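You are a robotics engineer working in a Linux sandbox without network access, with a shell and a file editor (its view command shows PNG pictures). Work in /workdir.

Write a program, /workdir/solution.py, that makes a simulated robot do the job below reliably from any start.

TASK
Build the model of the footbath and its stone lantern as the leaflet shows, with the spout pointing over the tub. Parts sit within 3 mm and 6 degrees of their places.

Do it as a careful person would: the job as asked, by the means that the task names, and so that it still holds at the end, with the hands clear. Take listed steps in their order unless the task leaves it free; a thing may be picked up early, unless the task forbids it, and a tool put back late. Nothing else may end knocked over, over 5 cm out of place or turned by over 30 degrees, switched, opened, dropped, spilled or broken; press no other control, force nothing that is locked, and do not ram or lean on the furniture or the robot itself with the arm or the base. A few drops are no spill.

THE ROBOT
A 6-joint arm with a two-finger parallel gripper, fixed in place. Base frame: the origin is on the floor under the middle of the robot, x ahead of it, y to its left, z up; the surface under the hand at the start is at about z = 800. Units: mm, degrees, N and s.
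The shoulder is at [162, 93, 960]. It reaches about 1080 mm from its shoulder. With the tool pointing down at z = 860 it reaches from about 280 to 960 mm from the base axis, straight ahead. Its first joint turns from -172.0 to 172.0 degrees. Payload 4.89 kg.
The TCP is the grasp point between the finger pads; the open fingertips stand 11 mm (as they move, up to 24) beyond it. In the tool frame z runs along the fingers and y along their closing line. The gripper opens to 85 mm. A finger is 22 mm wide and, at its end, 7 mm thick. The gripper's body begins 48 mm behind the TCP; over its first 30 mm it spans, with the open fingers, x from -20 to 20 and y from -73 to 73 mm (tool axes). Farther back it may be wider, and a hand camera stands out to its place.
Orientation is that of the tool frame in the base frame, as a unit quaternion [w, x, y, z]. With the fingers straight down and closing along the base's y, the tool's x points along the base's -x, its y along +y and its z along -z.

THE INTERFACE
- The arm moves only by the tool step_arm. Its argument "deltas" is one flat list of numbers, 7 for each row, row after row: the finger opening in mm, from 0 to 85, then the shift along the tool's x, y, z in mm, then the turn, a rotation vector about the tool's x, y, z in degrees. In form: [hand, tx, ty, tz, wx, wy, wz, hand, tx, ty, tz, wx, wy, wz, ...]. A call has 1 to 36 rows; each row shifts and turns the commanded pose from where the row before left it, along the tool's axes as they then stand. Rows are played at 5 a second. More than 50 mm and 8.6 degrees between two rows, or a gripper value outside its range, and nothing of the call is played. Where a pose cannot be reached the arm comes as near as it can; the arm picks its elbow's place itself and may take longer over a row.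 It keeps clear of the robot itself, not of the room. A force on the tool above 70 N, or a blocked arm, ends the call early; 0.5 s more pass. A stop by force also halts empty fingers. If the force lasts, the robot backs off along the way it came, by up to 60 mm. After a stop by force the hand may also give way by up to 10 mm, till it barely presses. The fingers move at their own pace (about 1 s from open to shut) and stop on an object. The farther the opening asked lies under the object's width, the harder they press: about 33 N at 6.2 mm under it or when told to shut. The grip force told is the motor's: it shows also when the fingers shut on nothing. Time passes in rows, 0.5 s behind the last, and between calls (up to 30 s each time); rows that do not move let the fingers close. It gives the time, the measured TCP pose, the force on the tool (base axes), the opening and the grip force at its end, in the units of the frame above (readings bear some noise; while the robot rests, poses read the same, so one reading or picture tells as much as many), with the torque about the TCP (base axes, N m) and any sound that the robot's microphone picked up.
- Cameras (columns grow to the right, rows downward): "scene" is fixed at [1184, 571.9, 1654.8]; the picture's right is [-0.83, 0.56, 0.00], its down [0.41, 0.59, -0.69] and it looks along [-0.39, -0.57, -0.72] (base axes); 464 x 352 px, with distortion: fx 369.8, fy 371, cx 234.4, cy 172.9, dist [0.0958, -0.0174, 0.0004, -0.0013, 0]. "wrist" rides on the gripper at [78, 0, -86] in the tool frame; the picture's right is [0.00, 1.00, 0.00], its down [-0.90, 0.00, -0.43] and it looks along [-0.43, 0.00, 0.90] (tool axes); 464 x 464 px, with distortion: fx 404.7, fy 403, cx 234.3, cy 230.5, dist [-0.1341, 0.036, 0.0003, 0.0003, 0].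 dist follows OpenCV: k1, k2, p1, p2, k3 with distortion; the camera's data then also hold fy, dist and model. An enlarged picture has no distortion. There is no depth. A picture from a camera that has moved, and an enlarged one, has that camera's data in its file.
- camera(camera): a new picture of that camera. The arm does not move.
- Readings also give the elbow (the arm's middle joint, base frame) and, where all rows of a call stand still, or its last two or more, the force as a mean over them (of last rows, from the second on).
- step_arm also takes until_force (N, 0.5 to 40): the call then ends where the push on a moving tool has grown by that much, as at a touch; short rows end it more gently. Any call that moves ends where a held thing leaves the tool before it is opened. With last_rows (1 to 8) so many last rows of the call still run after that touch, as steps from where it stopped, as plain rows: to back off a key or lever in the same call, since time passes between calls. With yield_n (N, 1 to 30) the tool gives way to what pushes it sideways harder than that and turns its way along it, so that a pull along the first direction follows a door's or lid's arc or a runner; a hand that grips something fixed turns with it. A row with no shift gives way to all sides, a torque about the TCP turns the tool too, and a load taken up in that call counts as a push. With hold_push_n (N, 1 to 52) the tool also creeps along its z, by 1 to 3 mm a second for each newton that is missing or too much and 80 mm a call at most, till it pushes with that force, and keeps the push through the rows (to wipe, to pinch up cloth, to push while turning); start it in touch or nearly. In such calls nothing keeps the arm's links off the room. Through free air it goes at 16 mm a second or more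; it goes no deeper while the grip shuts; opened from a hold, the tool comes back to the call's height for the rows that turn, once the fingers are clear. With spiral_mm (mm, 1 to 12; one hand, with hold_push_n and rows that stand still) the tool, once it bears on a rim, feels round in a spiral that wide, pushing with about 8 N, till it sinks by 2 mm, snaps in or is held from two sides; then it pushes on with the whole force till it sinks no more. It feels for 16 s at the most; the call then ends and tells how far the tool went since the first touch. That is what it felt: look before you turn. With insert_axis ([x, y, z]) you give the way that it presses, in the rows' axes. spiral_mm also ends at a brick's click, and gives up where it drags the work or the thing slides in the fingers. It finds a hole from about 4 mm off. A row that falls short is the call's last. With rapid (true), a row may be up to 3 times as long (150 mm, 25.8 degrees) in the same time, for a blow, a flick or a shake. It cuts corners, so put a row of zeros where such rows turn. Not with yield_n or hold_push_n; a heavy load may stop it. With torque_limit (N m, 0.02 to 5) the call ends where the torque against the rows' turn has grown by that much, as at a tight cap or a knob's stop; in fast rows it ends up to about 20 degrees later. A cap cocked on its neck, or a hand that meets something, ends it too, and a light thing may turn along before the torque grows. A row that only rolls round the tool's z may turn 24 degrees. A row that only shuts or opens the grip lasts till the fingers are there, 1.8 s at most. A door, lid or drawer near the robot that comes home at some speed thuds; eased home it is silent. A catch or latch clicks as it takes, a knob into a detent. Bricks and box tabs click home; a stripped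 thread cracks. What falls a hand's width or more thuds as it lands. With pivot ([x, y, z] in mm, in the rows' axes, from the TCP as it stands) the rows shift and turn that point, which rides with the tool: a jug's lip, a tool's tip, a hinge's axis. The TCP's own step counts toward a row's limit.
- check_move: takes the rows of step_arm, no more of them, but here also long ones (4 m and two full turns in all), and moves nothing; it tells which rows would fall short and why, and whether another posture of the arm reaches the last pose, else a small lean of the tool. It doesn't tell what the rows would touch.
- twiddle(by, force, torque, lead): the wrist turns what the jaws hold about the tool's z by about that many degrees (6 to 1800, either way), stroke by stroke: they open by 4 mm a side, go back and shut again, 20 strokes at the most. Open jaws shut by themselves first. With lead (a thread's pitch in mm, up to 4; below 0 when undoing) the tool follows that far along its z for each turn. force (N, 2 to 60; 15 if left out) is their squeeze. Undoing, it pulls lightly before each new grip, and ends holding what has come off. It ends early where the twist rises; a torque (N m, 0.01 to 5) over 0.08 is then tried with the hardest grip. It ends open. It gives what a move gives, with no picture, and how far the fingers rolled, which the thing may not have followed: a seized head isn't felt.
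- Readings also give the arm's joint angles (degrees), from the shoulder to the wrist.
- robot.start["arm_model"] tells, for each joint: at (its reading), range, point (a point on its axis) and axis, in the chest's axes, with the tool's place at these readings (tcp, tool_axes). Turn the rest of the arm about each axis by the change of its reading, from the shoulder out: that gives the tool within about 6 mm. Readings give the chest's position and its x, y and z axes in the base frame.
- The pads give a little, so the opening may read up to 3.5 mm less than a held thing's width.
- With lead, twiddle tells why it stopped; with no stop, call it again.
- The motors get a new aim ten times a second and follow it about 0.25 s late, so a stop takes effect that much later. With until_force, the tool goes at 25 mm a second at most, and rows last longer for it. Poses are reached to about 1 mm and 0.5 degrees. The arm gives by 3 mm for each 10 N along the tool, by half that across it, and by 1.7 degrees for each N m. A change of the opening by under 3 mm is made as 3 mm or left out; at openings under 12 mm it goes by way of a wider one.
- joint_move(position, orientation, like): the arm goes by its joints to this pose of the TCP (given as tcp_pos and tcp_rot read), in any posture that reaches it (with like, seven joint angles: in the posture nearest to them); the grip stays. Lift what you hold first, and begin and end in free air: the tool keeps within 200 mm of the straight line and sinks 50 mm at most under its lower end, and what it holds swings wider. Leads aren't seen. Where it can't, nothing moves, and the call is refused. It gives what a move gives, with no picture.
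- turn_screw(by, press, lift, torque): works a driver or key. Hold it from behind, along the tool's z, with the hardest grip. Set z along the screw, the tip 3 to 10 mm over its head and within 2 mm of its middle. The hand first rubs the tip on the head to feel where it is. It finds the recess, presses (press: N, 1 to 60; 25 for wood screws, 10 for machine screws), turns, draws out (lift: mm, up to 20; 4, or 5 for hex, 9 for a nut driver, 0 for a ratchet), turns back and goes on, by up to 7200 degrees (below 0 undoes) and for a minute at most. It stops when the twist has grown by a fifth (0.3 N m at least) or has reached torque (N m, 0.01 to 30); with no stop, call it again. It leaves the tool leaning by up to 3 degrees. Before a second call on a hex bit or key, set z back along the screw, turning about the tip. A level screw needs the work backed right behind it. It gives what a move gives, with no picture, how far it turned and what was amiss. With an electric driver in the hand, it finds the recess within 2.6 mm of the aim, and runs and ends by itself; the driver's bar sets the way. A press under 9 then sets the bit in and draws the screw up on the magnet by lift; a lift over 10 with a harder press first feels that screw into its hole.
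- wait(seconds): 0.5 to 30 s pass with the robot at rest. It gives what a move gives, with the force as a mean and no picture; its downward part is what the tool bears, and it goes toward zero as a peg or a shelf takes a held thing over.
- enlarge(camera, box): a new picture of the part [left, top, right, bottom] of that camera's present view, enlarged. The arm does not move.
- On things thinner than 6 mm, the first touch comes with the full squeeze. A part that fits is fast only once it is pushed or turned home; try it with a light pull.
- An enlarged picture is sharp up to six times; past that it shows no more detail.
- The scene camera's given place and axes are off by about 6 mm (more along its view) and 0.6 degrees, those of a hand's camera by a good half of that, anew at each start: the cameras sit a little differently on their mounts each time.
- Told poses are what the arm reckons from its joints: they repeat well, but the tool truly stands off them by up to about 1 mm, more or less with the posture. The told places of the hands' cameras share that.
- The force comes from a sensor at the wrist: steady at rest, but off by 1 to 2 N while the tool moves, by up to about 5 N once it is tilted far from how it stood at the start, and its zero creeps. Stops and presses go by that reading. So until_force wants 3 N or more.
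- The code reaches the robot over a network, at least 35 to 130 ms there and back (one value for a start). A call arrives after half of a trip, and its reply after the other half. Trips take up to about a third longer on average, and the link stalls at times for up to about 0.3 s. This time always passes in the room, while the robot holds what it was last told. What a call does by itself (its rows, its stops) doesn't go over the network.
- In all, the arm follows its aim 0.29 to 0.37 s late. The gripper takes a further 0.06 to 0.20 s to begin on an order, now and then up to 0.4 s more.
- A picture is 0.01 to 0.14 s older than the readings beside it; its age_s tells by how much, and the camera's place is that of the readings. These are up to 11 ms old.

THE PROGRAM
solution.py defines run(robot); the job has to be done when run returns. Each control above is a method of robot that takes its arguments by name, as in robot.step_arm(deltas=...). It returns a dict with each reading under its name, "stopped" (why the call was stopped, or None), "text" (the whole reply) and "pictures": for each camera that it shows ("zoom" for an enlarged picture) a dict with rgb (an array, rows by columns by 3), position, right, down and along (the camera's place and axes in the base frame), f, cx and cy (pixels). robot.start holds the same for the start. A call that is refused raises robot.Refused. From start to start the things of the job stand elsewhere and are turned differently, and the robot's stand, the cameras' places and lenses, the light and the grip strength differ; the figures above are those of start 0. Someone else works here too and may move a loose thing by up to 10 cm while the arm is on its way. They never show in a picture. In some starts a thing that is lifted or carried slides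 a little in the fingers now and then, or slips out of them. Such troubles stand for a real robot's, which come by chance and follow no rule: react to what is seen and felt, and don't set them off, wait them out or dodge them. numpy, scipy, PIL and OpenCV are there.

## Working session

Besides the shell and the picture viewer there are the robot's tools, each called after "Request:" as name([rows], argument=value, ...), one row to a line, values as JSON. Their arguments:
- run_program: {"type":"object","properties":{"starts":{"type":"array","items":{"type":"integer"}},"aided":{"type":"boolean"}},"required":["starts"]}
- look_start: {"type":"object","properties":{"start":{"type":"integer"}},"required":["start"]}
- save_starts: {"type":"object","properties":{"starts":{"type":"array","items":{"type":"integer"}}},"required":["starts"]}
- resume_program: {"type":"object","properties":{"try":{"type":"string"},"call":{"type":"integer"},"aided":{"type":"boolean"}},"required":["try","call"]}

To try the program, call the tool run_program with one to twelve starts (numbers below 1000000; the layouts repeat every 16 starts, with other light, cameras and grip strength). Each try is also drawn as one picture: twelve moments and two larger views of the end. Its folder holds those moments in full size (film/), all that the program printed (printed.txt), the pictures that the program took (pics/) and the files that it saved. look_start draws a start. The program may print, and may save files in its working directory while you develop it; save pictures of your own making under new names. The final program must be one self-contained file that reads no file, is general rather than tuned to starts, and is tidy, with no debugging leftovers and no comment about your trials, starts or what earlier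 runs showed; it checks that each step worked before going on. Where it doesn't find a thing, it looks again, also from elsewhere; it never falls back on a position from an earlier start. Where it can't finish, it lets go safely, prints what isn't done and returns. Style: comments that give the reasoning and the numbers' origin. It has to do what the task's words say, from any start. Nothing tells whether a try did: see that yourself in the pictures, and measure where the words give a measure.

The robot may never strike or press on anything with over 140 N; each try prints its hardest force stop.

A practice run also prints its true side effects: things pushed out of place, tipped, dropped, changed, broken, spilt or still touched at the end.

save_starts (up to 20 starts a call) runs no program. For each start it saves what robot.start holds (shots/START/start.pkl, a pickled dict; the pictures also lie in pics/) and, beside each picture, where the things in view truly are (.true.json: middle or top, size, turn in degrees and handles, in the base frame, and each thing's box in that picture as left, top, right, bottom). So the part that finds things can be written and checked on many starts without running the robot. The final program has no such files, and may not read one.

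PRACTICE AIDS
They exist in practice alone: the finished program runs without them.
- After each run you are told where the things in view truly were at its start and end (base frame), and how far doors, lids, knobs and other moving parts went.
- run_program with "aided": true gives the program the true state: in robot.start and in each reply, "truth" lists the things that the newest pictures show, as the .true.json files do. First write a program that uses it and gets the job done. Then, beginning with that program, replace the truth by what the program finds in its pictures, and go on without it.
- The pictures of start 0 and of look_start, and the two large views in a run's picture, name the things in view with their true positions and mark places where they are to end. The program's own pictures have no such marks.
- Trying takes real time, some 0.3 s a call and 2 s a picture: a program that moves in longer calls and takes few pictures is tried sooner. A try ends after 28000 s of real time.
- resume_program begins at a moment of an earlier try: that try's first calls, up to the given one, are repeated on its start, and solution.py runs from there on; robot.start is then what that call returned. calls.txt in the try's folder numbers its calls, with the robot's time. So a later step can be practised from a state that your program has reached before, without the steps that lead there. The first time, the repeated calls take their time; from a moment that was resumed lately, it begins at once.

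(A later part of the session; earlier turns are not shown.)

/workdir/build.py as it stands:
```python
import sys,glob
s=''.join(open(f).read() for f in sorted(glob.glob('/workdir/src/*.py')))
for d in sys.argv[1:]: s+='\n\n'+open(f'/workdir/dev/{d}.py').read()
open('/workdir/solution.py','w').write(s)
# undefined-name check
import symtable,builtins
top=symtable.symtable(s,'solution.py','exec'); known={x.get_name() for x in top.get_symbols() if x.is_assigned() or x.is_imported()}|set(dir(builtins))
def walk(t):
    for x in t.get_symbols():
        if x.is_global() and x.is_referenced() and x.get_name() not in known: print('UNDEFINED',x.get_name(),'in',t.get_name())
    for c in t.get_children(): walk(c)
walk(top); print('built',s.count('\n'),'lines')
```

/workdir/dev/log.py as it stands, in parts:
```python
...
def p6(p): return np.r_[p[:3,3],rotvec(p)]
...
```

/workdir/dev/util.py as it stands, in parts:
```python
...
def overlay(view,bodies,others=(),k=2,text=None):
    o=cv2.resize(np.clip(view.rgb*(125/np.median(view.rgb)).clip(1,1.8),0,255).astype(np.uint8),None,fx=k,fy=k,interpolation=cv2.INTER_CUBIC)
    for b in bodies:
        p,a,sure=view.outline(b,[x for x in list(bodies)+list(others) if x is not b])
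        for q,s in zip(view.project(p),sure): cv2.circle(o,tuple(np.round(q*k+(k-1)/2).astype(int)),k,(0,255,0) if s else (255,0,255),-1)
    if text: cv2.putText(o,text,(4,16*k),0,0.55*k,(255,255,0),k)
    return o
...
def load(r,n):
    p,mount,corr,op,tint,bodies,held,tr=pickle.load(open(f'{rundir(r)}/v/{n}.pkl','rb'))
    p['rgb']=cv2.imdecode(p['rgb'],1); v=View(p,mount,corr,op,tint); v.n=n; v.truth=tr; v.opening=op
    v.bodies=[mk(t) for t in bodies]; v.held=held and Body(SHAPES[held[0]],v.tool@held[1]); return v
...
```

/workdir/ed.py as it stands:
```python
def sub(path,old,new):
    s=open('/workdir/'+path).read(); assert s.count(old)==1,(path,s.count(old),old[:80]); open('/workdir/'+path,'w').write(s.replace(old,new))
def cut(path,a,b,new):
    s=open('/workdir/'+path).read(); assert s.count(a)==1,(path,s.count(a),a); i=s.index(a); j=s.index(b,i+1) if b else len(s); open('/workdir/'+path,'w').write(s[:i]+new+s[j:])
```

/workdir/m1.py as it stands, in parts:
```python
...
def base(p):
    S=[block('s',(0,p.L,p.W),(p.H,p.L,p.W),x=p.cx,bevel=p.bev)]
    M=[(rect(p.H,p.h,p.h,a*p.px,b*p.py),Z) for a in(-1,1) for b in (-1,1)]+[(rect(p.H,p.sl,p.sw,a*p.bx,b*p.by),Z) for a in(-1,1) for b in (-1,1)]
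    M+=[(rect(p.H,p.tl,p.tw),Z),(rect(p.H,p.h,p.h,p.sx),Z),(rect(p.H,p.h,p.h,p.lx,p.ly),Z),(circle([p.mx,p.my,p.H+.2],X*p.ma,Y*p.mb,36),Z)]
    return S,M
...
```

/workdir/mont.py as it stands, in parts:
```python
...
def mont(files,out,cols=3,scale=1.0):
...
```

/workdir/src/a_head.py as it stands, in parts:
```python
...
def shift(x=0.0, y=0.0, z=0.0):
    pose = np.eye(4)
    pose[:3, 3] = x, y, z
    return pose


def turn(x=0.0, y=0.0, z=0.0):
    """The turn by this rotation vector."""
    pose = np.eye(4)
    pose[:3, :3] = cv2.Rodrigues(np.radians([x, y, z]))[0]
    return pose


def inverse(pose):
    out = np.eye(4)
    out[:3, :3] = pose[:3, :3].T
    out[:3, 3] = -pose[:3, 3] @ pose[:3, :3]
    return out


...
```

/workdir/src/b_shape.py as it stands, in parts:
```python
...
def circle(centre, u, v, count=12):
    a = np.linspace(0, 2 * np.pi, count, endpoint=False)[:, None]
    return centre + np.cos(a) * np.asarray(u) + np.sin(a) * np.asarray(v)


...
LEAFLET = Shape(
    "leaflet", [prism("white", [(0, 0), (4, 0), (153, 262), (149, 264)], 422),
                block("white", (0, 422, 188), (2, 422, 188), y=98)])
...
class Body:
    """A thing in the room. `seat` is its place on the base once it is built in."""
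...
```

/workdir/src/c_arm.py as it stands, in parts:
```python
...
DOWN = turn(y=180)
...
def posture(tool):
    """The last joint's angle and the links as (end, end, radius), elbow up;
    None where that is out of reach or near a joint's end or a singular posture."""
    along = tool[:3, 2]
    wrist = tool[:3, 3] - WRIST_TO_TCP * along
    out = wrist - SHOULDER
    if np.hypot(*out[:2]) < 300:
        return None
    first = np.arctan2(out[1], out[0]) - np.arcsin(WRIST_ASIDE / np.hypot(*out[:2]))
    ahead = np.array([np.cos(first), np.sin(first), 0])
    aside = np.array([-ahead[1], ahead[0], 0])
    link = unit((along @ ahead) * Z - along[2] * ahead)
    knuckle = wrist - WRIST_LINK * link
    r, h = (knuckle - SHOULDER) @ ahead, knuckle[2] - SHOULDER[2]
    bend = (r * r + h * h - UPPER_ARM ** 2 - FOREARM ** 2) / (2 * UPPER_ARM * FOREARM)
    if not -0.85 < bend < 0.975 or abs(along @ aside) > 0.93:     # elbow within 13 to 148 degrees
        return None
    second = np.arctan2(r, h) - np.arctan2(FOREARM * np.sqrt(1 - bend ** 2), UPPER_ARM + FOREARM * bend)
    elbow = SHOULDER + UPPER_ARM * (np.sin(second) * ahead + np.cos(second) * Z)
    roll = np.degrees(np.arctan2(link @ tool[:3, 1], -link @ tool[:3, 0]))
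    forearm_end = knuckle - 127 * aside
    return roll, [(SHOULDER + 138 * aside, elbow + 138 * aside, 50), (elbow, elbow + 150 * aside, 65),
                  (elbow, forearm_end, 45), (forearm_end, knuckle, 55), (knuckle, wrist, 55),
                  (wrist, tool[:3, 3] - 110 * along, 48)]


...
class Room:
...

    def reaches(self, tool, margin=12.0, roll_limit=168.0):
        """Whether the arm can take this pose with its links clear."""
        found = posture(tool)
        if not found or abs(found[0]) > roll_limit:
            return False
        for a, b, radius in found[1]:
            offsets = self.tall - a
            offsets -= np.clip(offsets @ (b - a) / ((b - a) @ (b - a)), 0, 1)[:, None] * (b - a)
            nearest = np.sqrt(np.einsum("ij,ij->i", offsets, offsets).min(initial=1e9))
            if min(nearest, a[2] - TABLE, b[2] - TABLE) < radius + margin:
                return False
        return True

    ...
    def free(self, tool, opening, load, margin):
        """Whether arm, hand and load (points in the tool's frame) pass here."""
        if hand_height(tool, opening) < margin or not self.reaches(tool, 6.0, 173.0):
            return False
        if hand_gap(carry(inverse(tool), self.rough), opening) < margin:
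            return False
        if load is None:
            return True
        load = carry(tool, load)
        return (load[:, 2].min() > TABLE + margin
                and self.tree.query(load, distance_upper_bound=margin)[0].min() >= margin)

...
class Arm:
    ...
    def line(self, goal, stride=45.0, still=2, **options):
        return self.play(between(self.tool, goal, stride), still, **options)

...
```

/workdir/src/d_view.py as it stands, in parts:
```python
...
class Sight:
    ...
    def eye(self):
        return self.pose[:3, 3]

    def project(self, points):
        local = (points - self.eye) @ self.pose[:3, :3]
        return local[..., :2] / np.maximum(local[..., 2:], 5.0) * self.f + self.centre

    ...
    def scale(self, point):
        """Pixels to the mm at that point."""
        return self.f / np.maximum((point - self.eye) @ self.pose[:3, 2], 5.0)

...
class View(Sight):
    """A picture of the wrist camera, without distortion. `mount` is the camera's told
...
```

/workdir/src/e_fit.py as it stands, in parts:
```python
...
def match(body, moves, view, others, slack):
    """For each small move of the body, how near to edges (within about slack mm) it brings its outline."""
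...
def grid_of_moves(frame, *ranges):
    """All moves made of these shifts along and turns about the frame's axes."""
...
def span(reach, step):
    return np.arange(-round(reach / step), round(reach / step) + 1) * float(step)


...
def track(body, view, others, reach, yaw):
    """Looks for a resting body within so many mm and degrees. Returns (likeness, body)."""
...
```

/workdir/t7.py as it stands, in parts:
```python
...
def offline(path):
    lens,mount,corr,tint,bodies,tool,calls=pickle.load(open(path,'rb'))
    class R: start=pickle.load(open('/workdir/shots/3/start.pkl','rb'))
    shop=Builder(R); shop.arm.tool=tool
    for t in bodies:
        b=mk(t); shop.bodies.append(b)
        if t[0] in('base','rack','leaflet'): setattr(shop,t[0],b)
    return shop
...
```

View /workdir/view/a.png

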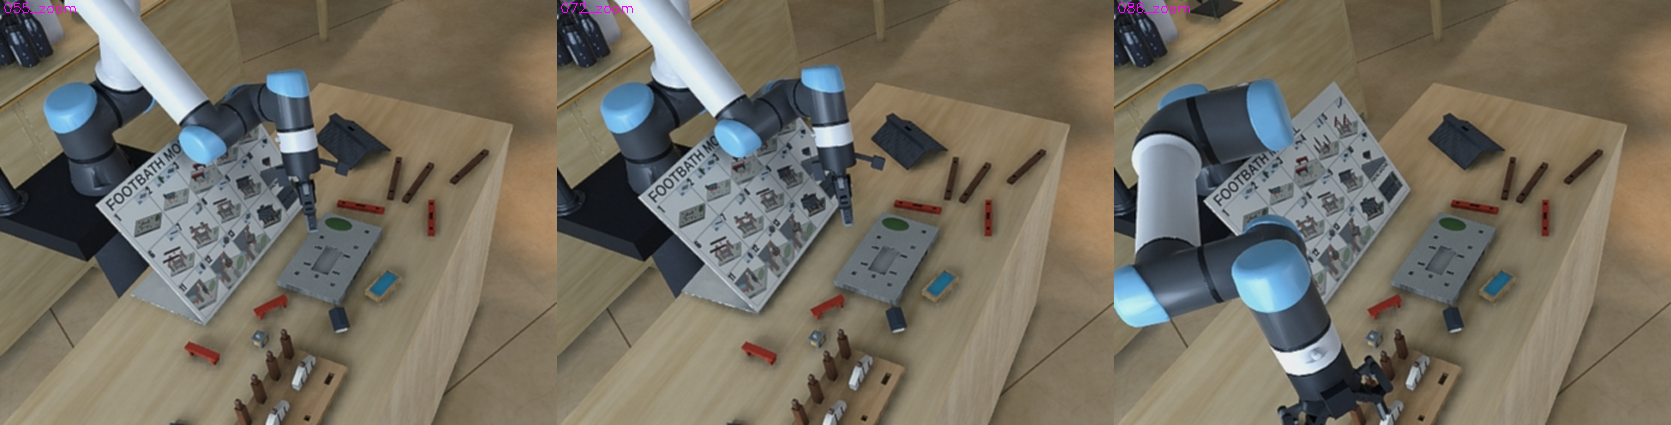

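```bash
cd /workdir && export OMP_NUM_THREADS=1 OPENBLAS_NUM_THREADS=1 && cat runs/012_start4/pics/055_zoom.json | tr -d '\n ' | cut -c1-600; echo; cat > t9.py <<'E'
import sys; sys.argv=sys.argv[:1]
exec(open('t7.py').read())
shop=offline('runs/011_start4/state0.pkl'); ims=[]
t3=shift(24,-12,-24)@shift(810,-520,1000)@turn(z=-30)@DOWN@turn(y=-15)
for n,tool in (('055',shop.arm.tool),('072',shift(-48)@shop.arm.tool),('086',t3)):
    j=json.load(open(f'runs/012_start4/pics/{n}_zoom.json')); j={k:(np.array(v) if isinstance(v,list) else v) for k,v in j.items()}; j['rgb']=cv2.imread(f'runs/012_start4/pics/{n}_zoom.png')[...,::-1].copy()
    v=View(j,np.eye(4),np.eye(4),85,np.array([.07,-.2])); v.fingers=[]
    if n=='055':
        b=track(shop.base,v,[],25,2)[1]; fix=shift(*shop.base.middle-b.middle)
    v.pose=fix@v.pose
    L=shop.leaflet; mv=grid_of_moves(L.pose,span(30,2),span(60,2),0,0,0,span(8,1)); sc=match(L,mv,v,[],2); L=Body(LEAFLET,mv[sc.argmax()]@L.pose); print(n,p6(inverse(shop.leaflet.pose)@L.pose),sc.max())
    o=overlay(v,[L,shop.base],k=2)
    for a,b,r in posture(tool)[1]:
        pa,pb=(tuple((v.project(p)*2).astype(int)) for p in (a,b))
        cv2.line(o,pa,pb,(255,0,0),1)
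        for p,q in ((a,pa),(b,pb)): cv2.circle(o,q,int(2*r*v.scale(p)),(255,255,0),1)
    ims.append(o[:800,:800])
mont(ims,'view/a.png',3,.8)
E
python3 t9.py
```

```text
{"position":[1164.4,-779.6,1703.9],"right":[0.918,0.3966,0.0],"down":[0.2993,-0.6928,-0.656],"along":[-0.2602,0.6022,-0.7547],"f":473.2,"cx":317.7,"cy":234.5,"age_s":0.096}

055 [-2. -6. -0.  0. -0.  1.] 0.75688785
072 [ 8. 30. -0.  0.  0.  6.] 0.6043437
086 [ 8. 24.  0.  0.  0.  4.] 0.53542274
```

View /workdir/view/a.png

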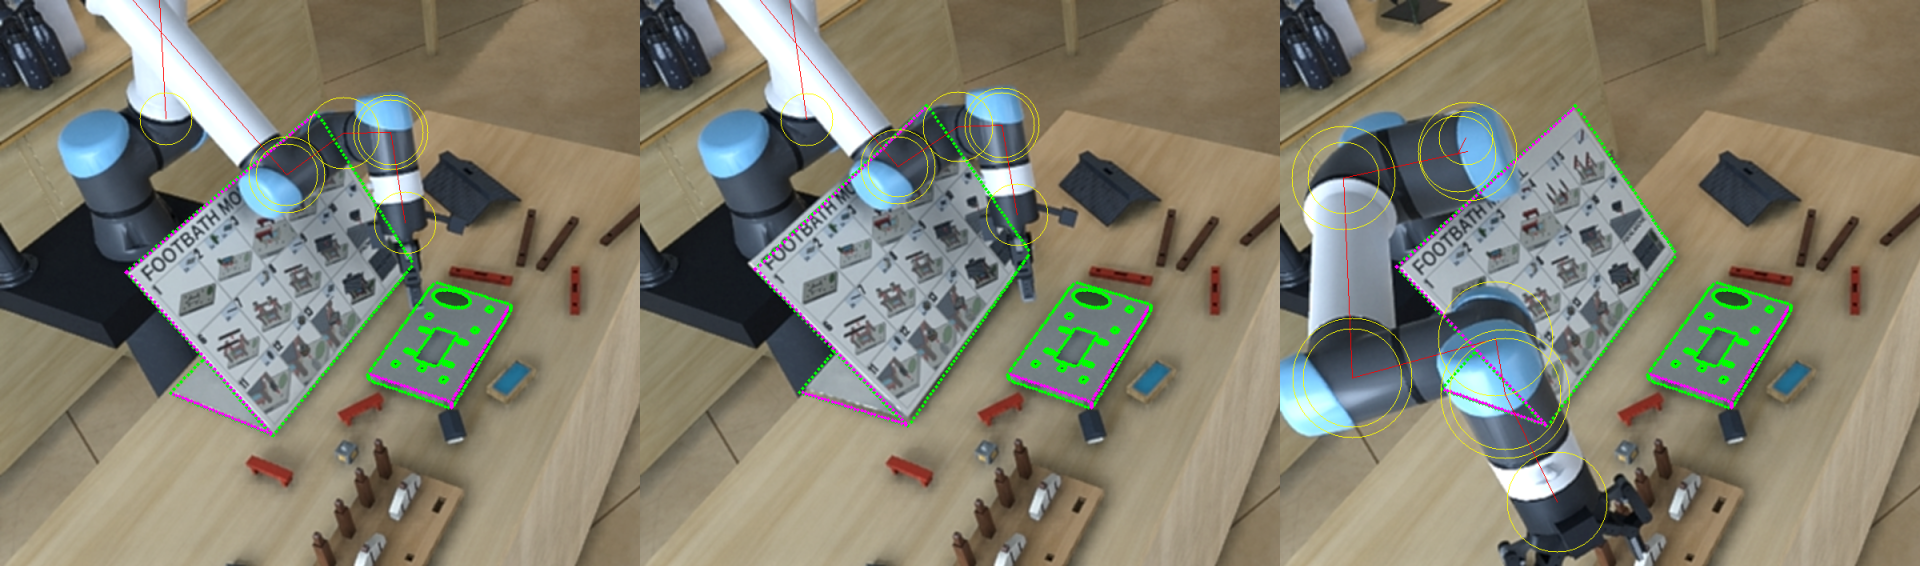

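```bash
cd /workdir && export OMP_NUM_THREADS=1 OPENBLAS_NUM_THREADS=1 && python3 - <<'E'
from ed import *
sub('src/c_arm.py','elbow + 138 * aside, 50), (elbow, elbow + 150 * aside, 65)','elbow + 138 * aside, 62), (elbow, elbow + 160 * aside, 68)')
sub('src/c_arm.py','(elbow, forearm_end, 45), (forearm_end, knuckle, 55)','(elbow, forearm_end, 64), (forearm_end - 20 * aside, knuckle, 62)')
sub('src/c_arm.py','not self.reaches(tool, 6.0, 173.0)','not self.reaches(tool, max(4.0, 0.7 * margin), 173.0)')
sub('src/c_arm.py','def reaches(self, tool, margin=12.0,','def reaches(self, tool, margin=6.0,')
E
python3 build.py log survey1
```

```text
built 1460 lines
```

Request:
run_program(starts=[2,6,7,8,9,10,11,12,13,14,15], aided=true)

```text
start 2: the program ran to its end; ended at 313 s after 177 calls; force stops 0; side effects: none; picture: runs/013_start2/film.png
truly, at the start (base frame, mm): model tub middle [821.0, -160.0, 808.0], turned 77.0 degrees; model bench middle [675.0, -213.0, 813.0], turned 28.0 degrees; model bench middle [772.0, -80.0, 813.0], turned -7.0 degrees; model post middle [670.0, -460.0, 855.0], turned 90.0 degrees; model post middle [670.0, -410.0, 855.0], turned 90.0 degrees; model post middle [670.0, -360.0, 855.0], turned 90.0 degrees; model post middle [670.0, -310.0, 855.0], turned 90.0 degrees; bamboo spout middle [726.0, -533.0, 820.0], turned 155.0 degrees; short beam middle [763.0, 425.0, 805.0], turned 141.0 degrees; white gable middle [715.0, -435.0, 833.0], turned 90.0 degrees; short beam middle [750.0, 192.0, 805.0], turned 91.0 degrees; white gable middle [715.0, -335.0, 833.0], turned 90.0 degrees; long beam middle [826.0, 221.0, 805.0], turned 95.0 degrees; long beam middle [818.0, 45.0, 805.0], turned 74.0 degrees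; long beam middle [639.0, 415.0, 805.0], turned -82.0 degrees; model roof middle [635.0, 204.0, 827.0], turned 88.0 degrees
truly, at the end (base frame, mm): model tub middle [821.0, -160.0, 808.0], turned 77.0 degrees; model bench middle [675.0, -213.0, 813.0], turned 28.0 degrees; model bench middle [772.0, -80.0, 813.0], turned -7.0 degrees; model post middle [670.0, -460.0, 855.0], turned 90.0 degrees; model post middle [670.0, -410.0, 855.0], turned 90.0 degrees; model post middle [670.0, -360.0, 855.0], turned 90.0 degrees; model post middle [670.0, -310.0, 855.0], turned 90.0 degrees; bamboo spout middle [726.0, -533.0, 820.0], turned 155.0 degrees; short beam middle [763.0, 425.0, 805.0], turned 141.0 degrees; white gable middle [715.0, -435.0, 833.0], turned 90.0 degrees; short beam middle [750.0, 192.0, 805.0], turned 91.0 degrees; white gable middle [715.0, -335.0, 833.0], turned 90.0 degrees; long beam middle [826.0, 221.0, 805.0], turned 95.0 degrees; long beam middle [818.0, 45.0, 805.0], turned 74.0 degrees; long beam middle [639.0, 415.0, 805.0], turned -82.0 degrees; model roof middle [635.0, 204.0, 827.0], turned 88.0 degrees
failed

start 6: the program ran to its end; ended at 84 s after 58 calls; force stops 0; side effects: none; picture: runs/013_start6/film.png
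truly, at the start (base frame, mm): model tub middle [858.0, -86.0, 808.0], turned 135.0 degrees; model bench middle [903.0, -191.0, 813.0], turned 19.0 degrees; model bench middle [616.0, -425.0, 813.0], turned -61.0 degrees; model post middle [801.0, -493.0, 855.0], turned 85.0 degrees; model post middle [805.0, -443.0, 855.0], turned 85.0 degrees; model post middle [810.0, -393.0, 855.0], turned 85.0 degrees; model post middle [814.0, -344.0, 855.0], turned 85.0 degrees; bamboo spout middle [693.0, -379.0, 820.0], turned -1.0 degrees; short beam middle [877.0, 64.0, 805.0], turned -23.0 degrees; white gable middle [848.0, -472.0, 833.0], turned 85.0 degrees; short beam middle [711.0, 98.0, 805.0], turned -51.0 degrees; white gable middle [857.0, -372.0, 833.0], turned 85.0 degrees; long beam middle [863.0, 295.0, 805.0], turned 88.0 degrees; long beam middle [913.0, 267.0, 805.0], turned 102.0 degrees; long beam middle [773.0, 244.0, 805.0], turned 65.0 degrees; model roof middle [620.0, 313.0, 827.0], turned -2.0 degrees
truly, at the end (base frame, mm): model tub middle [858.0, -86.0, 808.0], turned 135.0 degrees; model bench middle [903.0, -191.0, 813.0], turned 19.0 degrees; model bench middle [616.0, -425.0, 813.0], turned -61.0 degrees; model post middle [801.0, -493.0, 855.0], turned 85.0 degrees; model post middle [805.0, -443.0, 855.0], turned 85.0 degrees; model post middle [810.0, -393.0, 855.0], turned 85.0 degrees; model post middle [814.0, -344.0, 855.0], turned 85.0 degrees; bamboo spout middle [693.0, -379.0, 820.0], turned -1.0 degrees; short beam middle [877.0, 64.0, 805.0], turned -23.0 degrees; white gable middle [848.0, -472.0, 833.0], turned 85.0 degrees; short beam middle [711.0, 98.0, 805.0], turned -51.0 degrees; white gable middle [857.0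, -372.0, 833.0], turned 85.0 degrees; long beam middle [863.0, 295.0, 805.0], turned 88.0 degrees; long beam middle [913.0, 267.0, 805.0], turned 102.0 degrees; long beam middle [773.0, 244.0, 805.0], turned 65.0 degrees; model roof middle [620.0, 313.0, 827.0], turned -2.0 degrees
missing [] pics 39 wall 107

start 7: the program ran to its end; ended at 69 s after 47 calls; force stops 0; side effects: none; picture: runs/013_start7/film.png
truly, at the start (base frame, mm): model tub middle [744.0, -272.0, 808.0], turned -88.0 degrees; model bench middle [860.0, -560.0, 813.0], turned -170.0 degrees; model bench middle [866.0, -267.0, 813.0], turned 19.0 degrees; model post middle [753.0, -503.0, 855.0], turned 86.0 degrees; model post middle [757.0, -453.0, 855.0], turned 86.0 degrees; model post middle [761.0, -403.0, 855.0], turned 86.0 degrees; model post middle [764.0, -353.0, 855.0], turned 86.0 degrees; bamboo spout middle [680.0, -498.0, 820.0], turned 21.0 degrees; short beam middle [779.0, 131.0, 805.0], turned -30.0 degrees; white gable middle [800.0, -481.0, 833.0], turned 86.0 degrees; short beam middle [834.0, 47.0, 805.0], turned 168.0 degrees; white gable middle [807.0, -381.0, 833.0], turned 86.0 degrees; long beam middle [783.0, 355.0, 805.0], turned 71.0 degrees; long beam middle [855.0, 297.0, 805.0], turned -87.0 degrees; long beam middle [639.0, 382.0, 805.0], turned 158.0 degrees; model roof middle [630.0, 200.0, 827.0], turned 90.0 degrees
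truly, at the end (base frame, mm): model tub middle [744.0, -272.0, 808.0], turned -88.0 degrees; model bench middle [860.0, -560.0, 813.0], turned -170.0 degrees; model bench middle [866.0, -267.0, 813.0], turned 19.0 degrees; model post middle [753.0, -503.0, 855.0], turned 86.0 degrees; model post middle [757.0, -453.0, 855.0], turned 86.0 degrees; model post middle [761.0, -403.0, 855.0], turned 86.0 degrees; model post middle [764.0, -353.0, 855.0], turned 86.0 degrees; bamboo spout middle [680.0, -498.0, 820.0], turned 21.0 degrees; short beam middle [779.0, 131.0, 805.0], turned -30.0 degrees; white gable middle [800.0, -481.0, 833.0], turned 86.0 degrees; short beam middle [834.0, 47.0, 805.0], turned 168.0 degrees; white gable middle [807.0, -381.0, 833.0], turned 86.0 degrees; long beam middle [783.0, 355.0, 805.0], turned 71.0 degrees; long beam middle [855.0, 297.0, 805.0], turned -87.0 degrees; long beam middle [639.0, 382.0, 805.0], turned 158.0 degrees; model roof middle [630.0, 200.0, 827.0], turned 90.0 degrees
missing [] pics 30 wall 91

start 8: the program ran to its end; ended at 306 s after 182 calls; force stops 0; side effects: none; picture: runs/013_start8/film.png
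truly, at the start (base frame, mm): model tub middle [791.0, -269.0, 808.0], turned 97.0 degrees; model bench middle [796.0, -8.0, 813.0], turned 111.0 degrees; model bench middle [538.0, -291.0, 813.0], turned -9.0 degrees; model post middle [654.0, -502.0, 855.0], turned 89.0 degrees; model post middle [655.0, -452.0, 855.0], turned 89.0 degrees; model post middle [655.0, -402.0, 855.0], turned 89.0 degrees; model post middle [656.0, -352.0, 855.0], turned 89.0 degrees; bamboo spout middle [501.0, -492.0, 820.0], turned -29.0 degrees; short beam middle [727.0, -52.0, 805.0], turned -96.0 degrees; white gable middle [699.0, -477.0, 833.0], turned 89.0 degrees; short beam middle [609.0, 118.0, 805.0], turned -175.0 degrees; white gable middle [701.0, -377.0, 833.0], turned 89.0 degrees; long beam middle [758.0, 147.0, 805.0], turned 85.0 degrees; long beam middle [784.0, 326.0, 805.0], turned -58.0 degrees; long beam middle [680.0, 381.0, 805.0], turned -92.0 degrees; model roof middle [500.0, 323.0, 827.0], turned -43.0 degrees
truly, at the end (base frame, mm): model tub middle [791.0, -269.0, 808.0], turned 97.0 degrees; model bench middle [796.0, -8.0, 813.0], turned 111.0 degrees; model bench middle [538.0, -291.0, 813.0], turned -9.0 degrees; model post middle [654.0, -502.0, 855.0], turned 89.0 degrees; model post middle [655.0, -452.0, 855.0], turned 89.0 degrees; model post middle [655.0, -402.0, 855.0], turned 89.0 degrees; model post middle [656.0, -352.0, 855.0], turned 89.0 degrees; bamboo spout middle [501.0, -492.0, 820.0], turned -29.0 degrees; short beam middle [727.0, -52.0, 805.0], turned -96.0 degrees; white gable middle [699.0, -477.0, 833.0], turned 89.0 degrees; short beam middle [609.0, 118.0, 805.0], turned -175.0 degrees; white gable middle [701.0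, -377.0, 833.0], turned 89.0 degrees; long beam middle [758.0, 147.0, 805.0], turned 85.0 degrees; long beam middle [784.0, 326.0, 805.0], turned -58.0 degrees; long beam middle [680.0, 381.0, 805.0], turned -92.0 degrees; model roof middle [500.0, 323.0, 827.0], turned -43.0 degrees
failed

start 9: the program ran to its end; ended at 68 s after 48 calls; force stops 0; side effects: none; picture: runs/013_start9/film.png
truly, at the start (base frame, mm): model tub middle [789.0, -298.0, 808.0], turned 170.0 degrees; model bench middle [862.0, -511.0, 813.0], turned 98.0 degrees; model bench middle [650.0, -459.0, 813.0], turned -137.0 degrees; model post middle [720.0, -560.0, 855.0], turned 90.0 degrees; model post middle [720.0, -510.0, 855.0], turned 90.0 degrees; model post middle [721.0, -460.0, 855.0], turned 90.0 degrees; model post middle [720.0, -410.0, 855.0], turned 90.0 degrees; bamboo spout middle [880.0, -267.0, 820.0], turned 72.0 degrees; short beam middle [704.0, 58.0, 805.0], turned 144.0 degrees; white gable middle [765.0, -535.0, 833.0], turned 90.0 degrees; short beam middle [830.0, -110.0, 805.0], turned 46.0 degrees; white gable middle [765.0, -435.0, 833.0], turned 90.0 degrees; long beam middle [868.0, 176.0, 805.0], turned 72.0 degrees; long beam middle [797.0, 251.0, 805.0], turned 90.0 degrees; long beam middle [734.0, 197.0, 805.0], turned 95.0 degrees; model roof middle [512.0, 201.0, 827.0], turned -151.0 degrees
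truly, at the end (base frame, mm): model tub middle [789.0, -298.0, 808.0], turned 170.0 degrees; model bench middle [862.0, -511.0, 813.0], turned 98.0 degrees; model bench middle [650.0, -459.0, 813.0], turned -137.0 degrees; model post middle [720.0, -560.0, 855.0], turned 90.0 degrees; model post middle [720.0, -510.0, 855.0], turned 90.0 degrees; model post middle [721.0, -460.0, 855.0], turned 90.0 degrees; model post middle [720.0, -410.0, 855.0], turned 90.0 degrees; bamboo spout middle [880.0, -267.0, 820.0], turned 72.0 degrees; short beam middle [704.0, 58.0, 805.0], turned 144.0 degrees; white gable middle [765.0, -535.0, 833.0], turned 90.0 degrees; short beam middle [830.0, -110.0, 805.0], turned 46.0 degrees; white gable middle [765.0, -435.0, 833.0], turned 90.0 degrees; long beam middle [868.0, 176.0, 805.0], turned 72.0 degrees; long beam middle [797.0, 251.0, 805.0], turned 90.0 degrees; long beam middle [734.0, 197.0, 805.0], turned 95.0 degrees; model roof middle [512.0, 201.0, 827.0], turned -151.0 degrees
missing [] pics 31 wall 94

start 10: the program ran to its end; ended at 71 s after 49 calls; force stops 0; side effects: none; picture: runs/013_start10/film.png
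truly, at the start (base frame, mm): model tub middle [865.0, -162.0, 808.0], turned -85.0 degrees; model bench middle [547.0, -472.0, 813.0], turned 166.0 degrees; model bench middle [848.0, -354.0, 813.0], turned 93.0 degrees; model post middle [715.0, -579.0, 855.0], turned 89.0 degrees; model post middle [716.0, -529.0, 855.0], turned 89.0 degrees; model post middle [716.0, -479.0, 855.0], turned 89.0 degrees; model post middle [717.0, -429.0, 855.0], turned 89.0 degrees; bamboo spout middle [793.0, -362.0, 820.0], turned 118.0 degrees; short beam middle [828.0, 47.0, 805.0], turned 2.0 degrees; white gable middle [760.0, -554.0, 833.0], turned 89.0 degrees; short beam middle [792.0, 178.0, 805.0], turned 83.0 degrees; white gable middle [762.0, -454.0, 833.0], turned 89.0 degrees; long beam middle [899.0, 167.0, 805.0], turned 95.0 degrees; long beam middle [714.0, 224.0, 805.0], turned 97.0 degrees; long beam middle [558.0, 134.0, 805.0], turned 18.0 degrees; model roof middle [554.0, 264.0, 827.0], turned 10.0 degrees
truly, at the end (base frame, mm): model tub middle [865.0, -162.0, 808.0], turned -85.0 degrees; model bench middle [547.0, -472.0, 813.0], turned 166.0 degrees; model bench middle [848.0, -354.0, 813.0], turned 93.0 degrees; model post middle [715.0, -579.0, 855.0], turned 89.0 degrees; model post middle [716.0, -529.0, 855.0], turned 89.0 degrees; model post middle [716.0, -479.0, 855.0], turned 89.0 degrees; model post middle [717.0, -429.0, 855.0], turned 89.0 degrees; bamboo spout middle [793.0, -362.0, 820.0], turned 118.0 degrees; short beam middle [828.0, 47.0, 805.0], turned 2.0 degrees; white gable middle [760.0, -554.0, 833.0], turned 89.0 degrees; short beam middle [792.0, 178.0, 805.0], turned 83.0 degrees; white gable middle [762.0,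 -454.0, 833.0], turned 89.0 degrees; long beam middle [899.0, 167.0, 805.0], turned 95.0 degrees; long beam middle [714.0, 224.0, 805.0], turned 97.0 degrees; long beam middle [558.0, 134.0, 805.0], turned 18.0 degrees; model roof middle [554.0, 264.0, 827.0], turned 10.0 degrees
missing [] pics 32 wall 92

start 11: the program ran to its end; ended at 323 s after 167 calls; force stops 0; side effects: none; picture: runs/013_start11/film.png
truly, at the start (base frame, mm): model tub middle [699.0, -285.0, 808.0], turned 113.0 degrees; model bench middle [858.0, -180.0, 813.0], turned -15.0 degrees; model bench middle [850.0, -33.0, 813.0], turned -90.0 degrees; model post middle [795.0, -465.0, 855.0], turned 92.0 degrees; model post middle [793.0, -415.0, 855.0], turned 92.0 degrees; model post middle [791.0, -365.0, 855.0], turned 92.0 degrees; model post middle [789.0, -315.0, 855.0], turned 92.0 degrees; bamboo spout middle [695.0, -202.0, 820.0], turned 50.0 degrees; short beam middle [924.0, 55.0, 805.0], turned 112.0 degrees; white gable middle [839.0, -438.0, 833.0], turned 92.0 degrees; short beam middle [859.0, 229.0, 805.0], turned -120.0 degrees; white gable middle [835.0, -338.0, 833.0], turned 92.0 degrees; long beam middle [689.0, 384.0, 805.0], turned 20.0 degrees; long beam middle [863.0, 461.0, 805.0], turned -102.0 degrees; long beam middle [792.0, 347.0, 805.0], turned 91.0 degrees; model roof middle [692.0, 223.0, 827.0], turned -97.0 degrees
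truly, at the end (base frame, mm): model tub middle [699.0, -285.0, 808.0], turned 113.0 degrees; model bench middle [858.0, -180.0, 813.0], turned -15.0 degrees; model bench middle [850.0, -33.0, 813.0], turned -90.0 degrees; model post middle [795.0, -465.0, 855.0], turned 92.0 degrees; model post middle [793.0, -415.0, 855.0], turned 92.0 degrees; model post middle [791.0, -365.0, 855.0], turned 92.0 degrees; model post middle [789.0, -315.0, 855.0], turned 92.0 degrees; bamboo spout middle [695.0, -202.0, 820.0], turned 50.0 degrees; short beam middle [924.0, 55.0, 805.0], turned 112.0 degrees; white gable middle [839.0, -438.0, 833.0], turned 92.0 degrees; short beam middle [859.0, 229.0, 805.0], turned -120.0 degrees; white gable middle [835.0, -338.0, 833.0], turned 92.0 degrees; long beam middle [689.0, 384.0, 805.0], turned 20.0 degrees; long beam middle [863.0, 461.0, 805.0], turned -102.0 degrees; long beam middle [792.0, 347.0, 805.0], turned 91.0 degrees; model roof middle [692.0, 223.0, 827.0], turned -97.0 degrees
failed

start 12: the program ran to its end; ended at 79 s after 51 calls; force stops 0; side effects: none; picture: runs/013_start12/film.png
truly, at the start (base frame, mm): model tub middle [793.0, -236.0, 808.0], turned 56.0 degrees; model bench middle [871.0, -191.0, 813.0], turned -93.0 degrees; model bench middle [853.0, -71.0, 813.0], turned 19.0 degrees; model post middle [730.0, -479.0, 855.0], turned 87.0 degrees; model post middle [733.0, -429.0, 855.0], turned 87.0 degrees; model post middle [735.0, -379.0, 855.0], turned 87.0 degrees; model post middle [738.0, -329.0, 855.0], turned 87.0 degrees; bamboo spout middle [760.0, -597.0, 820.0], turned -28.0 degrees; short beam middle [844.0, 15.0, 805.0], turned -8.0 degrees; white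 gable middle [776.0, -457.0, 833.0], turned 87.0 degrees; short beam middle [671.0, 157.0, 805.0], turned 25.0 degrees; white gable middle [782.0, -357.0, 833.0], turned 87.0 degrees; long beam middle [853.0, 296.0, 805.0], turned -86.0 degrees; long beam middle [700.0, 287.0, 805.0], turned 83.0 degrees; long beam middle [789.0, 318.0, 805.0], turned 84.0 degrees; model roof middle [552.0, 334.0, 827.0], turned 116.0 degrees
truly, at the end (base frame, mm): model tub middle [793.0, -236.0, 808.0], turned 56.0 degrees; model bench middle [871.0, -191.0, 813.0], turned -93.0 degrees; model bench middle [853.0, -71.0, 813.0], turned 19.0 degrees; model post middle [730.0, -479.0, 855.0], turned 87.0 degrees; model post middle [733.0, -429.0, 855.0], turned 87.0 degrees; model post middle [735.0, -379.0, 855.0], turned 87.0 degrees; model post middle [738.0, -329.0, 855.0], turned 87.0 degrees; bamboo spout middle [760.0, -597.0, 820.0], turned -28.0 degrees; short beam middle [844.0, 15.0, 805.0], turned -8.0 degrees; white gable middle [776.0, -457.0, 833.0], turned 87.0 degrees; short beam middle [671.0, 157.0, 805.0], turned 25.0 degrees; white gable middle [782.0, -357.0, 833.0], turned 87.0 degrees; long beam middle [853.0, 296.0, 805.0], turned -86.0 degrees; long beam middle [700.0, 287.0, 805.0], turned 83.0 degrees; long beam middle [789.0, 318.0, 805.0], turned 84.0 degrees; model roof middle [552.0, 334.0, 827.0], turned 116.0 degrees
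missing [] pics 33 wall 102

start 13: the program ran to its end; ended at 284 s after 166 calls; force stops 0; side effects: none; picture: runs/013_start13/film.png
truly, at the start (base frame, mm): model tub middle [909.0, 115.0, 808.0], turned 86.0 degrees; model bench middle [897.0, -185.0, 813.0], turned -2.0 degrees; model bench middle [620.0, -41.0, 813.0], turned 106.0 degrees; model post middle [744.0, -435.0, 855.0], turned 92.0 degrees; model post middle [742.0, -385.0, 855.0], turned 92.0 degrees; model post middle [740.0, -335.0, 855.0], turned 92.0 degrees; model post middle [738.0, -285.0, 855.0], turned 92.0 degrees; bamboo spout middle [723.0, -524.0, 820.0], turned 120.0 degrees; short beam middle [816.0, 149.0, 805.0], turned 87.0 degrees; white gable middle [788.0, -408.0, 833.0], turned 92.0 degrees; short beam middle [870.0, -40.0, 805.0], turned -88.0 degrees; white gable middle [784.0, -308.0, 833.0], turned 92.0 degrees; long beam middle [772.0, 379.0, 805.0], turned 90.0 degrees; long beam middle [881.0, 360.0, 805.0], turned 55.0 degrees; long beam middle [805.0, 335.0, 805.0], turned 90.0 degrees; model roof middle [625.0, 343.0, 827.0], turned 100.0 degrees
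truly, at the end (base frame, mm): model tub middle [909.0, 115.0, 808.0], turned 86.0 degrees; model bench middle [897.0, -185.0, 813.0], turned -2.0 degrees; model bench middle [620.0, -41.0, 813.0], turned 106.0 degrees; model post middle [744.0, -435.0, 855.0], turned 92.0 degrees; model post middle [742.0, -385.0, 855.0], turned 92.0 degrees; model post middle [740.0, -335.0, 855.0], turned 92.0 degrees; model post middle [738.0, -285.0, 855.0], turned 92.0 degrees; bamboo spout middle [723.0, -524.0, 820.0], turned 120.0 degrees; short beam middle [816.0, 149.0, 805.0], turned 87.0 degrees; white gable middle [788.0, -408.0, 833.0], turned 92.0 degrees; short beam middle [870.0, -40.0, 805.0], turned -88.0 degrees; white gable middle [784.0, -308.0, 833.0], turned 92.0 degrees; long beam middle [772.0, 379.0, 805.0], turned 90.0 degrees; long beam middle [881.0, 360.0, 805.0], turned 55.0 degrees; long beam middle [805.0, 335.0, 805.0], turned 90.0 degrees; model roof middle [625.0, 343.0, 827.0], turned 100.0 degrees
missing ['short beam'] pics 94 wall 236

start 14: the program ran to its end; ended at 331 s after 197 calls; force stops 0; side effects: none; picture: runs/013_start14/film.png
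truly, at the start (base frame, mm): model tub middle [779.0, -80.0, 808.0], turned 51.0 degrees; model bench middle [772.0, -213.0, 813.0], turned 121.0 degrees; model bench middle [599.0, -257.0, 813.0], turned 40.0 degrees; model post middle [732.0, -447.0, 855.0], turned 95.0 degrees; model post middle [727.0, -397.0, 855.0], turned 95.0 degrees; model post middle [722.0, -347.0, 855.0], turned 95.0 degrees; model post middle [718.0, -297.0, 855.0], turned 95.0 degrees; bamboo spout middle [669.0, -230.0, 820.0], turned 103.0 degrees; short beam middle [686.0, 154.0, 805.0], turned -88.0 degrees; white gable middle [774.0, -418.0, 833.0], turned 95.0 degrees; short beam middle [786.0, 127.0, 805.0], turned 89.0 degrees; white gable middle [765.0, -318.0, 833.0], turned 95.0 degrees; long beam middle [795.0, 324.0, 805.0], turned -98.0 degrees; long beam middle [738.0, 341.0, 805.0], turned 91.0 degrees; long beam middle [690.0, 365.0, 805.0], turned 88.0 degrees; model roof middle [562.0, 357.0, 827.0], turned -119.0 degrees
truly, at the end (base frame, mm): model tub middle [779.0, -80.0, 808.0], turned 51.0 degrees; model bench middle [772.0, -213.0, 813.0], turned 121.0 degrees; model bench middle [599.0, -257.0, 813.0], turned 40.0 degrees; model post middle [732.0, -447.0, 855.0], turned 95.0 degrees; model post middle [727.0, -397.0, 855.0], turned 95.0 degrees; model post middle [722.0, -347.0, 855.0], turned 95.0 degrees; model post middle [718.0, -297.0, 855.0], turned 95.0 degrees; bamboo spout middle [669.0, -230.0, 820.0], turned 103.0 degrees; short beam middle [686.0, 154.0, 805.0], turned -88.0 degrees; white gable middle [774.0, -418.0, 833.0], turned 95.0 degrees; short beam middle [786.0, 127.0, 805.0], turned 89.0 degrees; white gable middle [765.0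, -318.0, 833.0], turned 95.0 degrees; long beam middle [795.0, 324.0, 805.0], turned -98.0 degrees; long beam middle [738.0, 341.0, 805.0], turned 91.0 degrees; long beam middle [690.0, 365.0, 805.0], turned 88.0 degrees; model roof middle [562.0, 357.0, 827.0], turned -119.0 degrees
missing ['short beam'] pics 109 wall 287

start 15: the program ran to its end; ended at 70 s after 50 calls; force stops 0; side effects: none; picture: runs/013_start15/film.png
truly, at the start (base frame, mm): model tub middle [768.0, -486.0, 808.0], turned -121.0 degrees; model bench middle [366.0, -549.0, 813.0], turned 104.0 degrees; model bench middle [485.0, -391.0, 813.0], turned -138.0 degrees; model post middle [727.0, -365.0, 855.0], turned -134.0 degrees; model post middle [692.0, -400.0, 855.0], turned -134.0 degrees; model post middle [657.0, -436.0, 855.0], turned -134.0 degrees; model post middle [622.0, -472.0, 855.0], turned -134.0 degrees; bamboo spout middle [559.0, -299.0, 820.0], turned 98.0 degrees; short beam middle [404.0, -605.0, 805.0], turned 36.0 degrees; white gable middle [677.0, -351.0, 833.0], turned -134.0 degrees; short beam middle [302.0, -795.0, 805.0], turned -132.0 degrees; white gable middle [607.0, -422.0, 833.0], turned -134.0 degrees; long beam middle [39.0, -852.0, 805.0], turned 24.0 degrees; long beam middle [233.0, -745.0, 805.0], turned -136.0 degrees; long beam middle [200.0, -834.0, 805.0], turned -136.0 degrees; model roof middle [291.0, -998.0, 827.0], turned -2.0 degrees
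truly, at the end (base frame, mm): model tub middle [768.0, -486.0, 808.0], turned -121.0 degrees; model bench middle [366.0, -549.0, 813.0], turned 104.0 degrees; model bench middle [485.0, -391.0, 813.0], turned -138.0 degrees; model post middle [727.0, -365.0, 855.0], turned -134.0 degrees; model post middle [692.0, -400.0, 855.0], turned -134.0 degrees; model post middle [657.0, -436.0, 855.0], turned -134.0 degrees; model post middle [622.0, -472.0, 855.0], turned -134.0 degrees; bamboo spout middle [559.0, -299.0, 820.0], turned 98.0 degrees; short beam middle [404.0, -605.0, 805.0], turned 36.0 degrees; white gable middle [677.0, -351.0, 833.0], turned -134.0 degrees; short beam middle [302.0, -795.0, 805.0], turned -132.0 degrees; white gable middle [607.0, -422.0, 833.0], turned -134.0 degrees; long beam middle [39.0, -852.0, 805.0], turned 24.0 degrees; long beam middle [233.0, -745.0, 805.0], turned -136.0 degrees; long beam middle [200.0, -834.0, 805.0], turned -136.0 degrees; model roof middle [291.0, -998.0, 827.0], turned -2.0 degrees
missing [] pics 34 wall 98
```

```bash
cd /workdir && for s in 2 8 11; do echo == $s; tail -2 runs/013_start$s/log.txt | cut -c1-150; grep -E 'leaflet|face' runs/013_start$s/log.txt | tail -7 | cut -c1-90; done; for s in 2 8 11 13 14; do echo == $s; grep 'search.*short beam' runs/013_start$s/log.txt | grep -E -- '-> 0\.[3-9]|-> 1' | cut -c18-130 | head -4;  grep 'search.* bench' runs/013_start$s/log.txt | grep -E -- '-> 0\.[5-9]|-> 1' | cut -c18-120 | head -3; done
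```

```text
== 2
<run_path>.Trouble: too few clear pictures of the base to set the camera right

[ 293 c172 t302] face [904. 278. 810.] 320 True roll -158.4 1.3s missing 6
[ 295 c174 t305] face [624. -42. 819.] 330 True roll -138.0 1.6s missing 6
[ 296 c175 t305] face [624. -42. 819.] 170 False roll -138.0 0.1s missing 6
[ 296 c175 t305] face [624. -42. 819.] 170 False roll -138.0 0.1s missing 6
[ 300 c176 t313] face [624. -42. 819.] 330 True roll 44.6 4.0s missing 6
[ 301 c177 t313] face [624. -42. 819.] 170 False roll 44.6 0.1s missing 6
[ 301 c177 t313] face [624. -42. 819.] 170 False roll 44.6 0.1s missing 6
== 8
Refused: row 1 steps farther than a row can; nothing moved

[ 260 c171 t291] face [1066.  145.  810.] 320 True roll -124.8 1.9s missing 1
[ 262 c173 t294] face [866. 385. 810.] 320 True roll -130.2 1.3s missing 1
[ 265 c175 t298] face [466. 145. 810.] 320 True roll -120.8 1.8s missing 1
[ 267 c177 t301] face [466. 505. 810.] 320 True roll -125.4 1.5s missing 1
[ 269 c179 t304] face [226. 345. 810.] 320 True roll -117.0 1.1s missing 1
    if self.face(last, distance):
  File "solution.py", line 1140, in face
== 11
<run_path>.Trouble: too few clear pictures of the base to set the camera right

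[ 284 c162 t314] face [1003.  -39.  810.] 320 True roll -114.8 2.2s missing 6
[ 286 c164 t317] face [723. -39. 819.] 330 True roll -135.6 1.5s missing 6
[ 286 c165 t317] face [723. -39. 819.] 170 False roll -135.6 0.1s missing 6
[ 287 c165 t317] face [723. -39. 819.] 170 False roll -135.6 0.1s missing 6
[ 289 c166 t323] face [723. -39. 819.] 330 True roll 43.3 2.7s missing 6
[ 290 c167 t323] face [723. -39. 819.] 170 False roll 43.3 0.1s missing 6
[ 290 c167 t323] face [723. -39. 819.] 170 False roll 43.3 0.1s missing 6
== 2
search v24 short beam [760. 418.] 8 -> 0.72 short beam [760.9  419.91 799.52] yaw 141.1 up [-0. -0.  1.] 0.5s
search v35 short beam [ 673. -214.] 28 -> 0.32 short beam [ 675.34 -213.53  800.24] yaw 28.7 up [-0. -0.  1.] 0.5
 search v61 short beam [ 672. -214.] 27 -> 0.30  0.3s
  search v63 short beam [ 671. -213.] 25 -> 0.52 short beam [ 655.55 -220.97  799.82] yaw 28.6 up [-0.  0.  1.] 0
search v5 bench [745. 215.] 13 -> 0.54 bench [743.15 197.94 800.  ] yaw 91.2 up [-0.  0.  1.] 1.6s
search v6 bench [746. 153.] 14 -> 0.66 bench [743.94 159.29 800.05] yaw 91.2 up [-0.  0.  1.] 1.0s
search v7 bench [772. -79.] 6 -> 0.92 bench [770.9  -79.56 799.55] yaw 173.6 up [-0. -0.  1.] 0.9s
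== 8
search v16 short beam [613. 112.] 6 -> 0.86 short beam [613.77 111.2  800.13] yaw 4.5 up [ 0. -0.  1.] 1.4s
search v21 short beam [ 539. -293.] 27 -> 0.30  0.5s
 search v52 short beam [ 534. -292.] 25 -> 0.33 short beam [ 526.8  -292.32  799.95] yaw 170.8 up [0. 0. 1.] 0.3s
 search v58 short beam [ 534. -287.] 24 -> 0.44 short beam [ 509.38 -280.56  800.16] yaw 170.6 up [0. 0. 1.] 0.3s
search v5 bench [799.  -9.] 9 -> 0.82 bench [797.83 -11.67 800.92] yaw 110.9 up [-0.  0.  1.] 0.9s
search v6 bench [730. -30.] 10 -> 0.54 bench [728.89 -37.99 799.93] yaw 84.9 up [-0. -0.  1.] 1.1s
== 11
search v5 short beam [853. 224.] 8 -> 0.83 short beam [854.47 227.86 799.19] yaw 60.7 up [-0.  0.  1.] 0.5s
search v6 short beam [917.  55.] 8 -> 0.85 short beam [919.51  55.39 799.3 ] yaw 112.6 up [-0. -0.  1.] 0.7s
search v7 bench [848. -30.] 7 -> 0.86 bench [846.21 -31.43 799.48] yaw 90.7 up [ 0. -0.  1.] 1.0s
search v8 bench [ 857. -177.] 7 -> 0.84 bench [ 854.71 -175.15  799.51] yaw 164.5 up [0. 0. 1.] 1.6s
== 13
search v6 short beam [866. -37.] 7 -> 1.00 short beam [867.97 -37.28 798.75] yaw 92.5 up [ 0. -0.  1.] 0.7s
search v5 bench [ 897. -183.] 9 -> 0.97 bench [ 894.18 -181.81  799.31] yaw -1.6 up [-0. -0.  1.] 1.4s
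search v6 bench [866. -37.] 27 -> 0.50 bench [863.06 -17.38 800.11] yaw 92.5 up [0. 0. 1.] 1.1s
search v7 bench [811. 117.] 15 -> 0.60 bench [810.06 123.13 799.69] yaw 86.6 up [-0. -0.  1.] 1.2s
== 14
search v11 short beam [ 598. -253.] 27 -> 0.30 short beam [ 598.79 -251.12  799.71] yaw 39.9 up [-0.  0.  1.] 0.5
search v23 short beam [ 599. -253.] 23 -> 0.32 short beam [ 618.91 -237.93  799.88] yaw 39.9 up [ 0. -0.  1.] 1.2
search v28 short beam [784. 123.] 8 -> 1.00 short beam [781.57 123.68 800.33] yaw 88.7 up [0. 0. 1.] 0.7s
search v7 bench [684. 123.] 14 -> 0.67 bench [683.11 127.36 800.  ] yaw 91.6 up [0. 0. 1.] 0.2s
search v8 bench [ 771. -215.] 8 -> 1.00 bench [ 767.96 -211.52  799.6 ] yaw 120.6 up [ 0. -0.  1.] 0.3s
```

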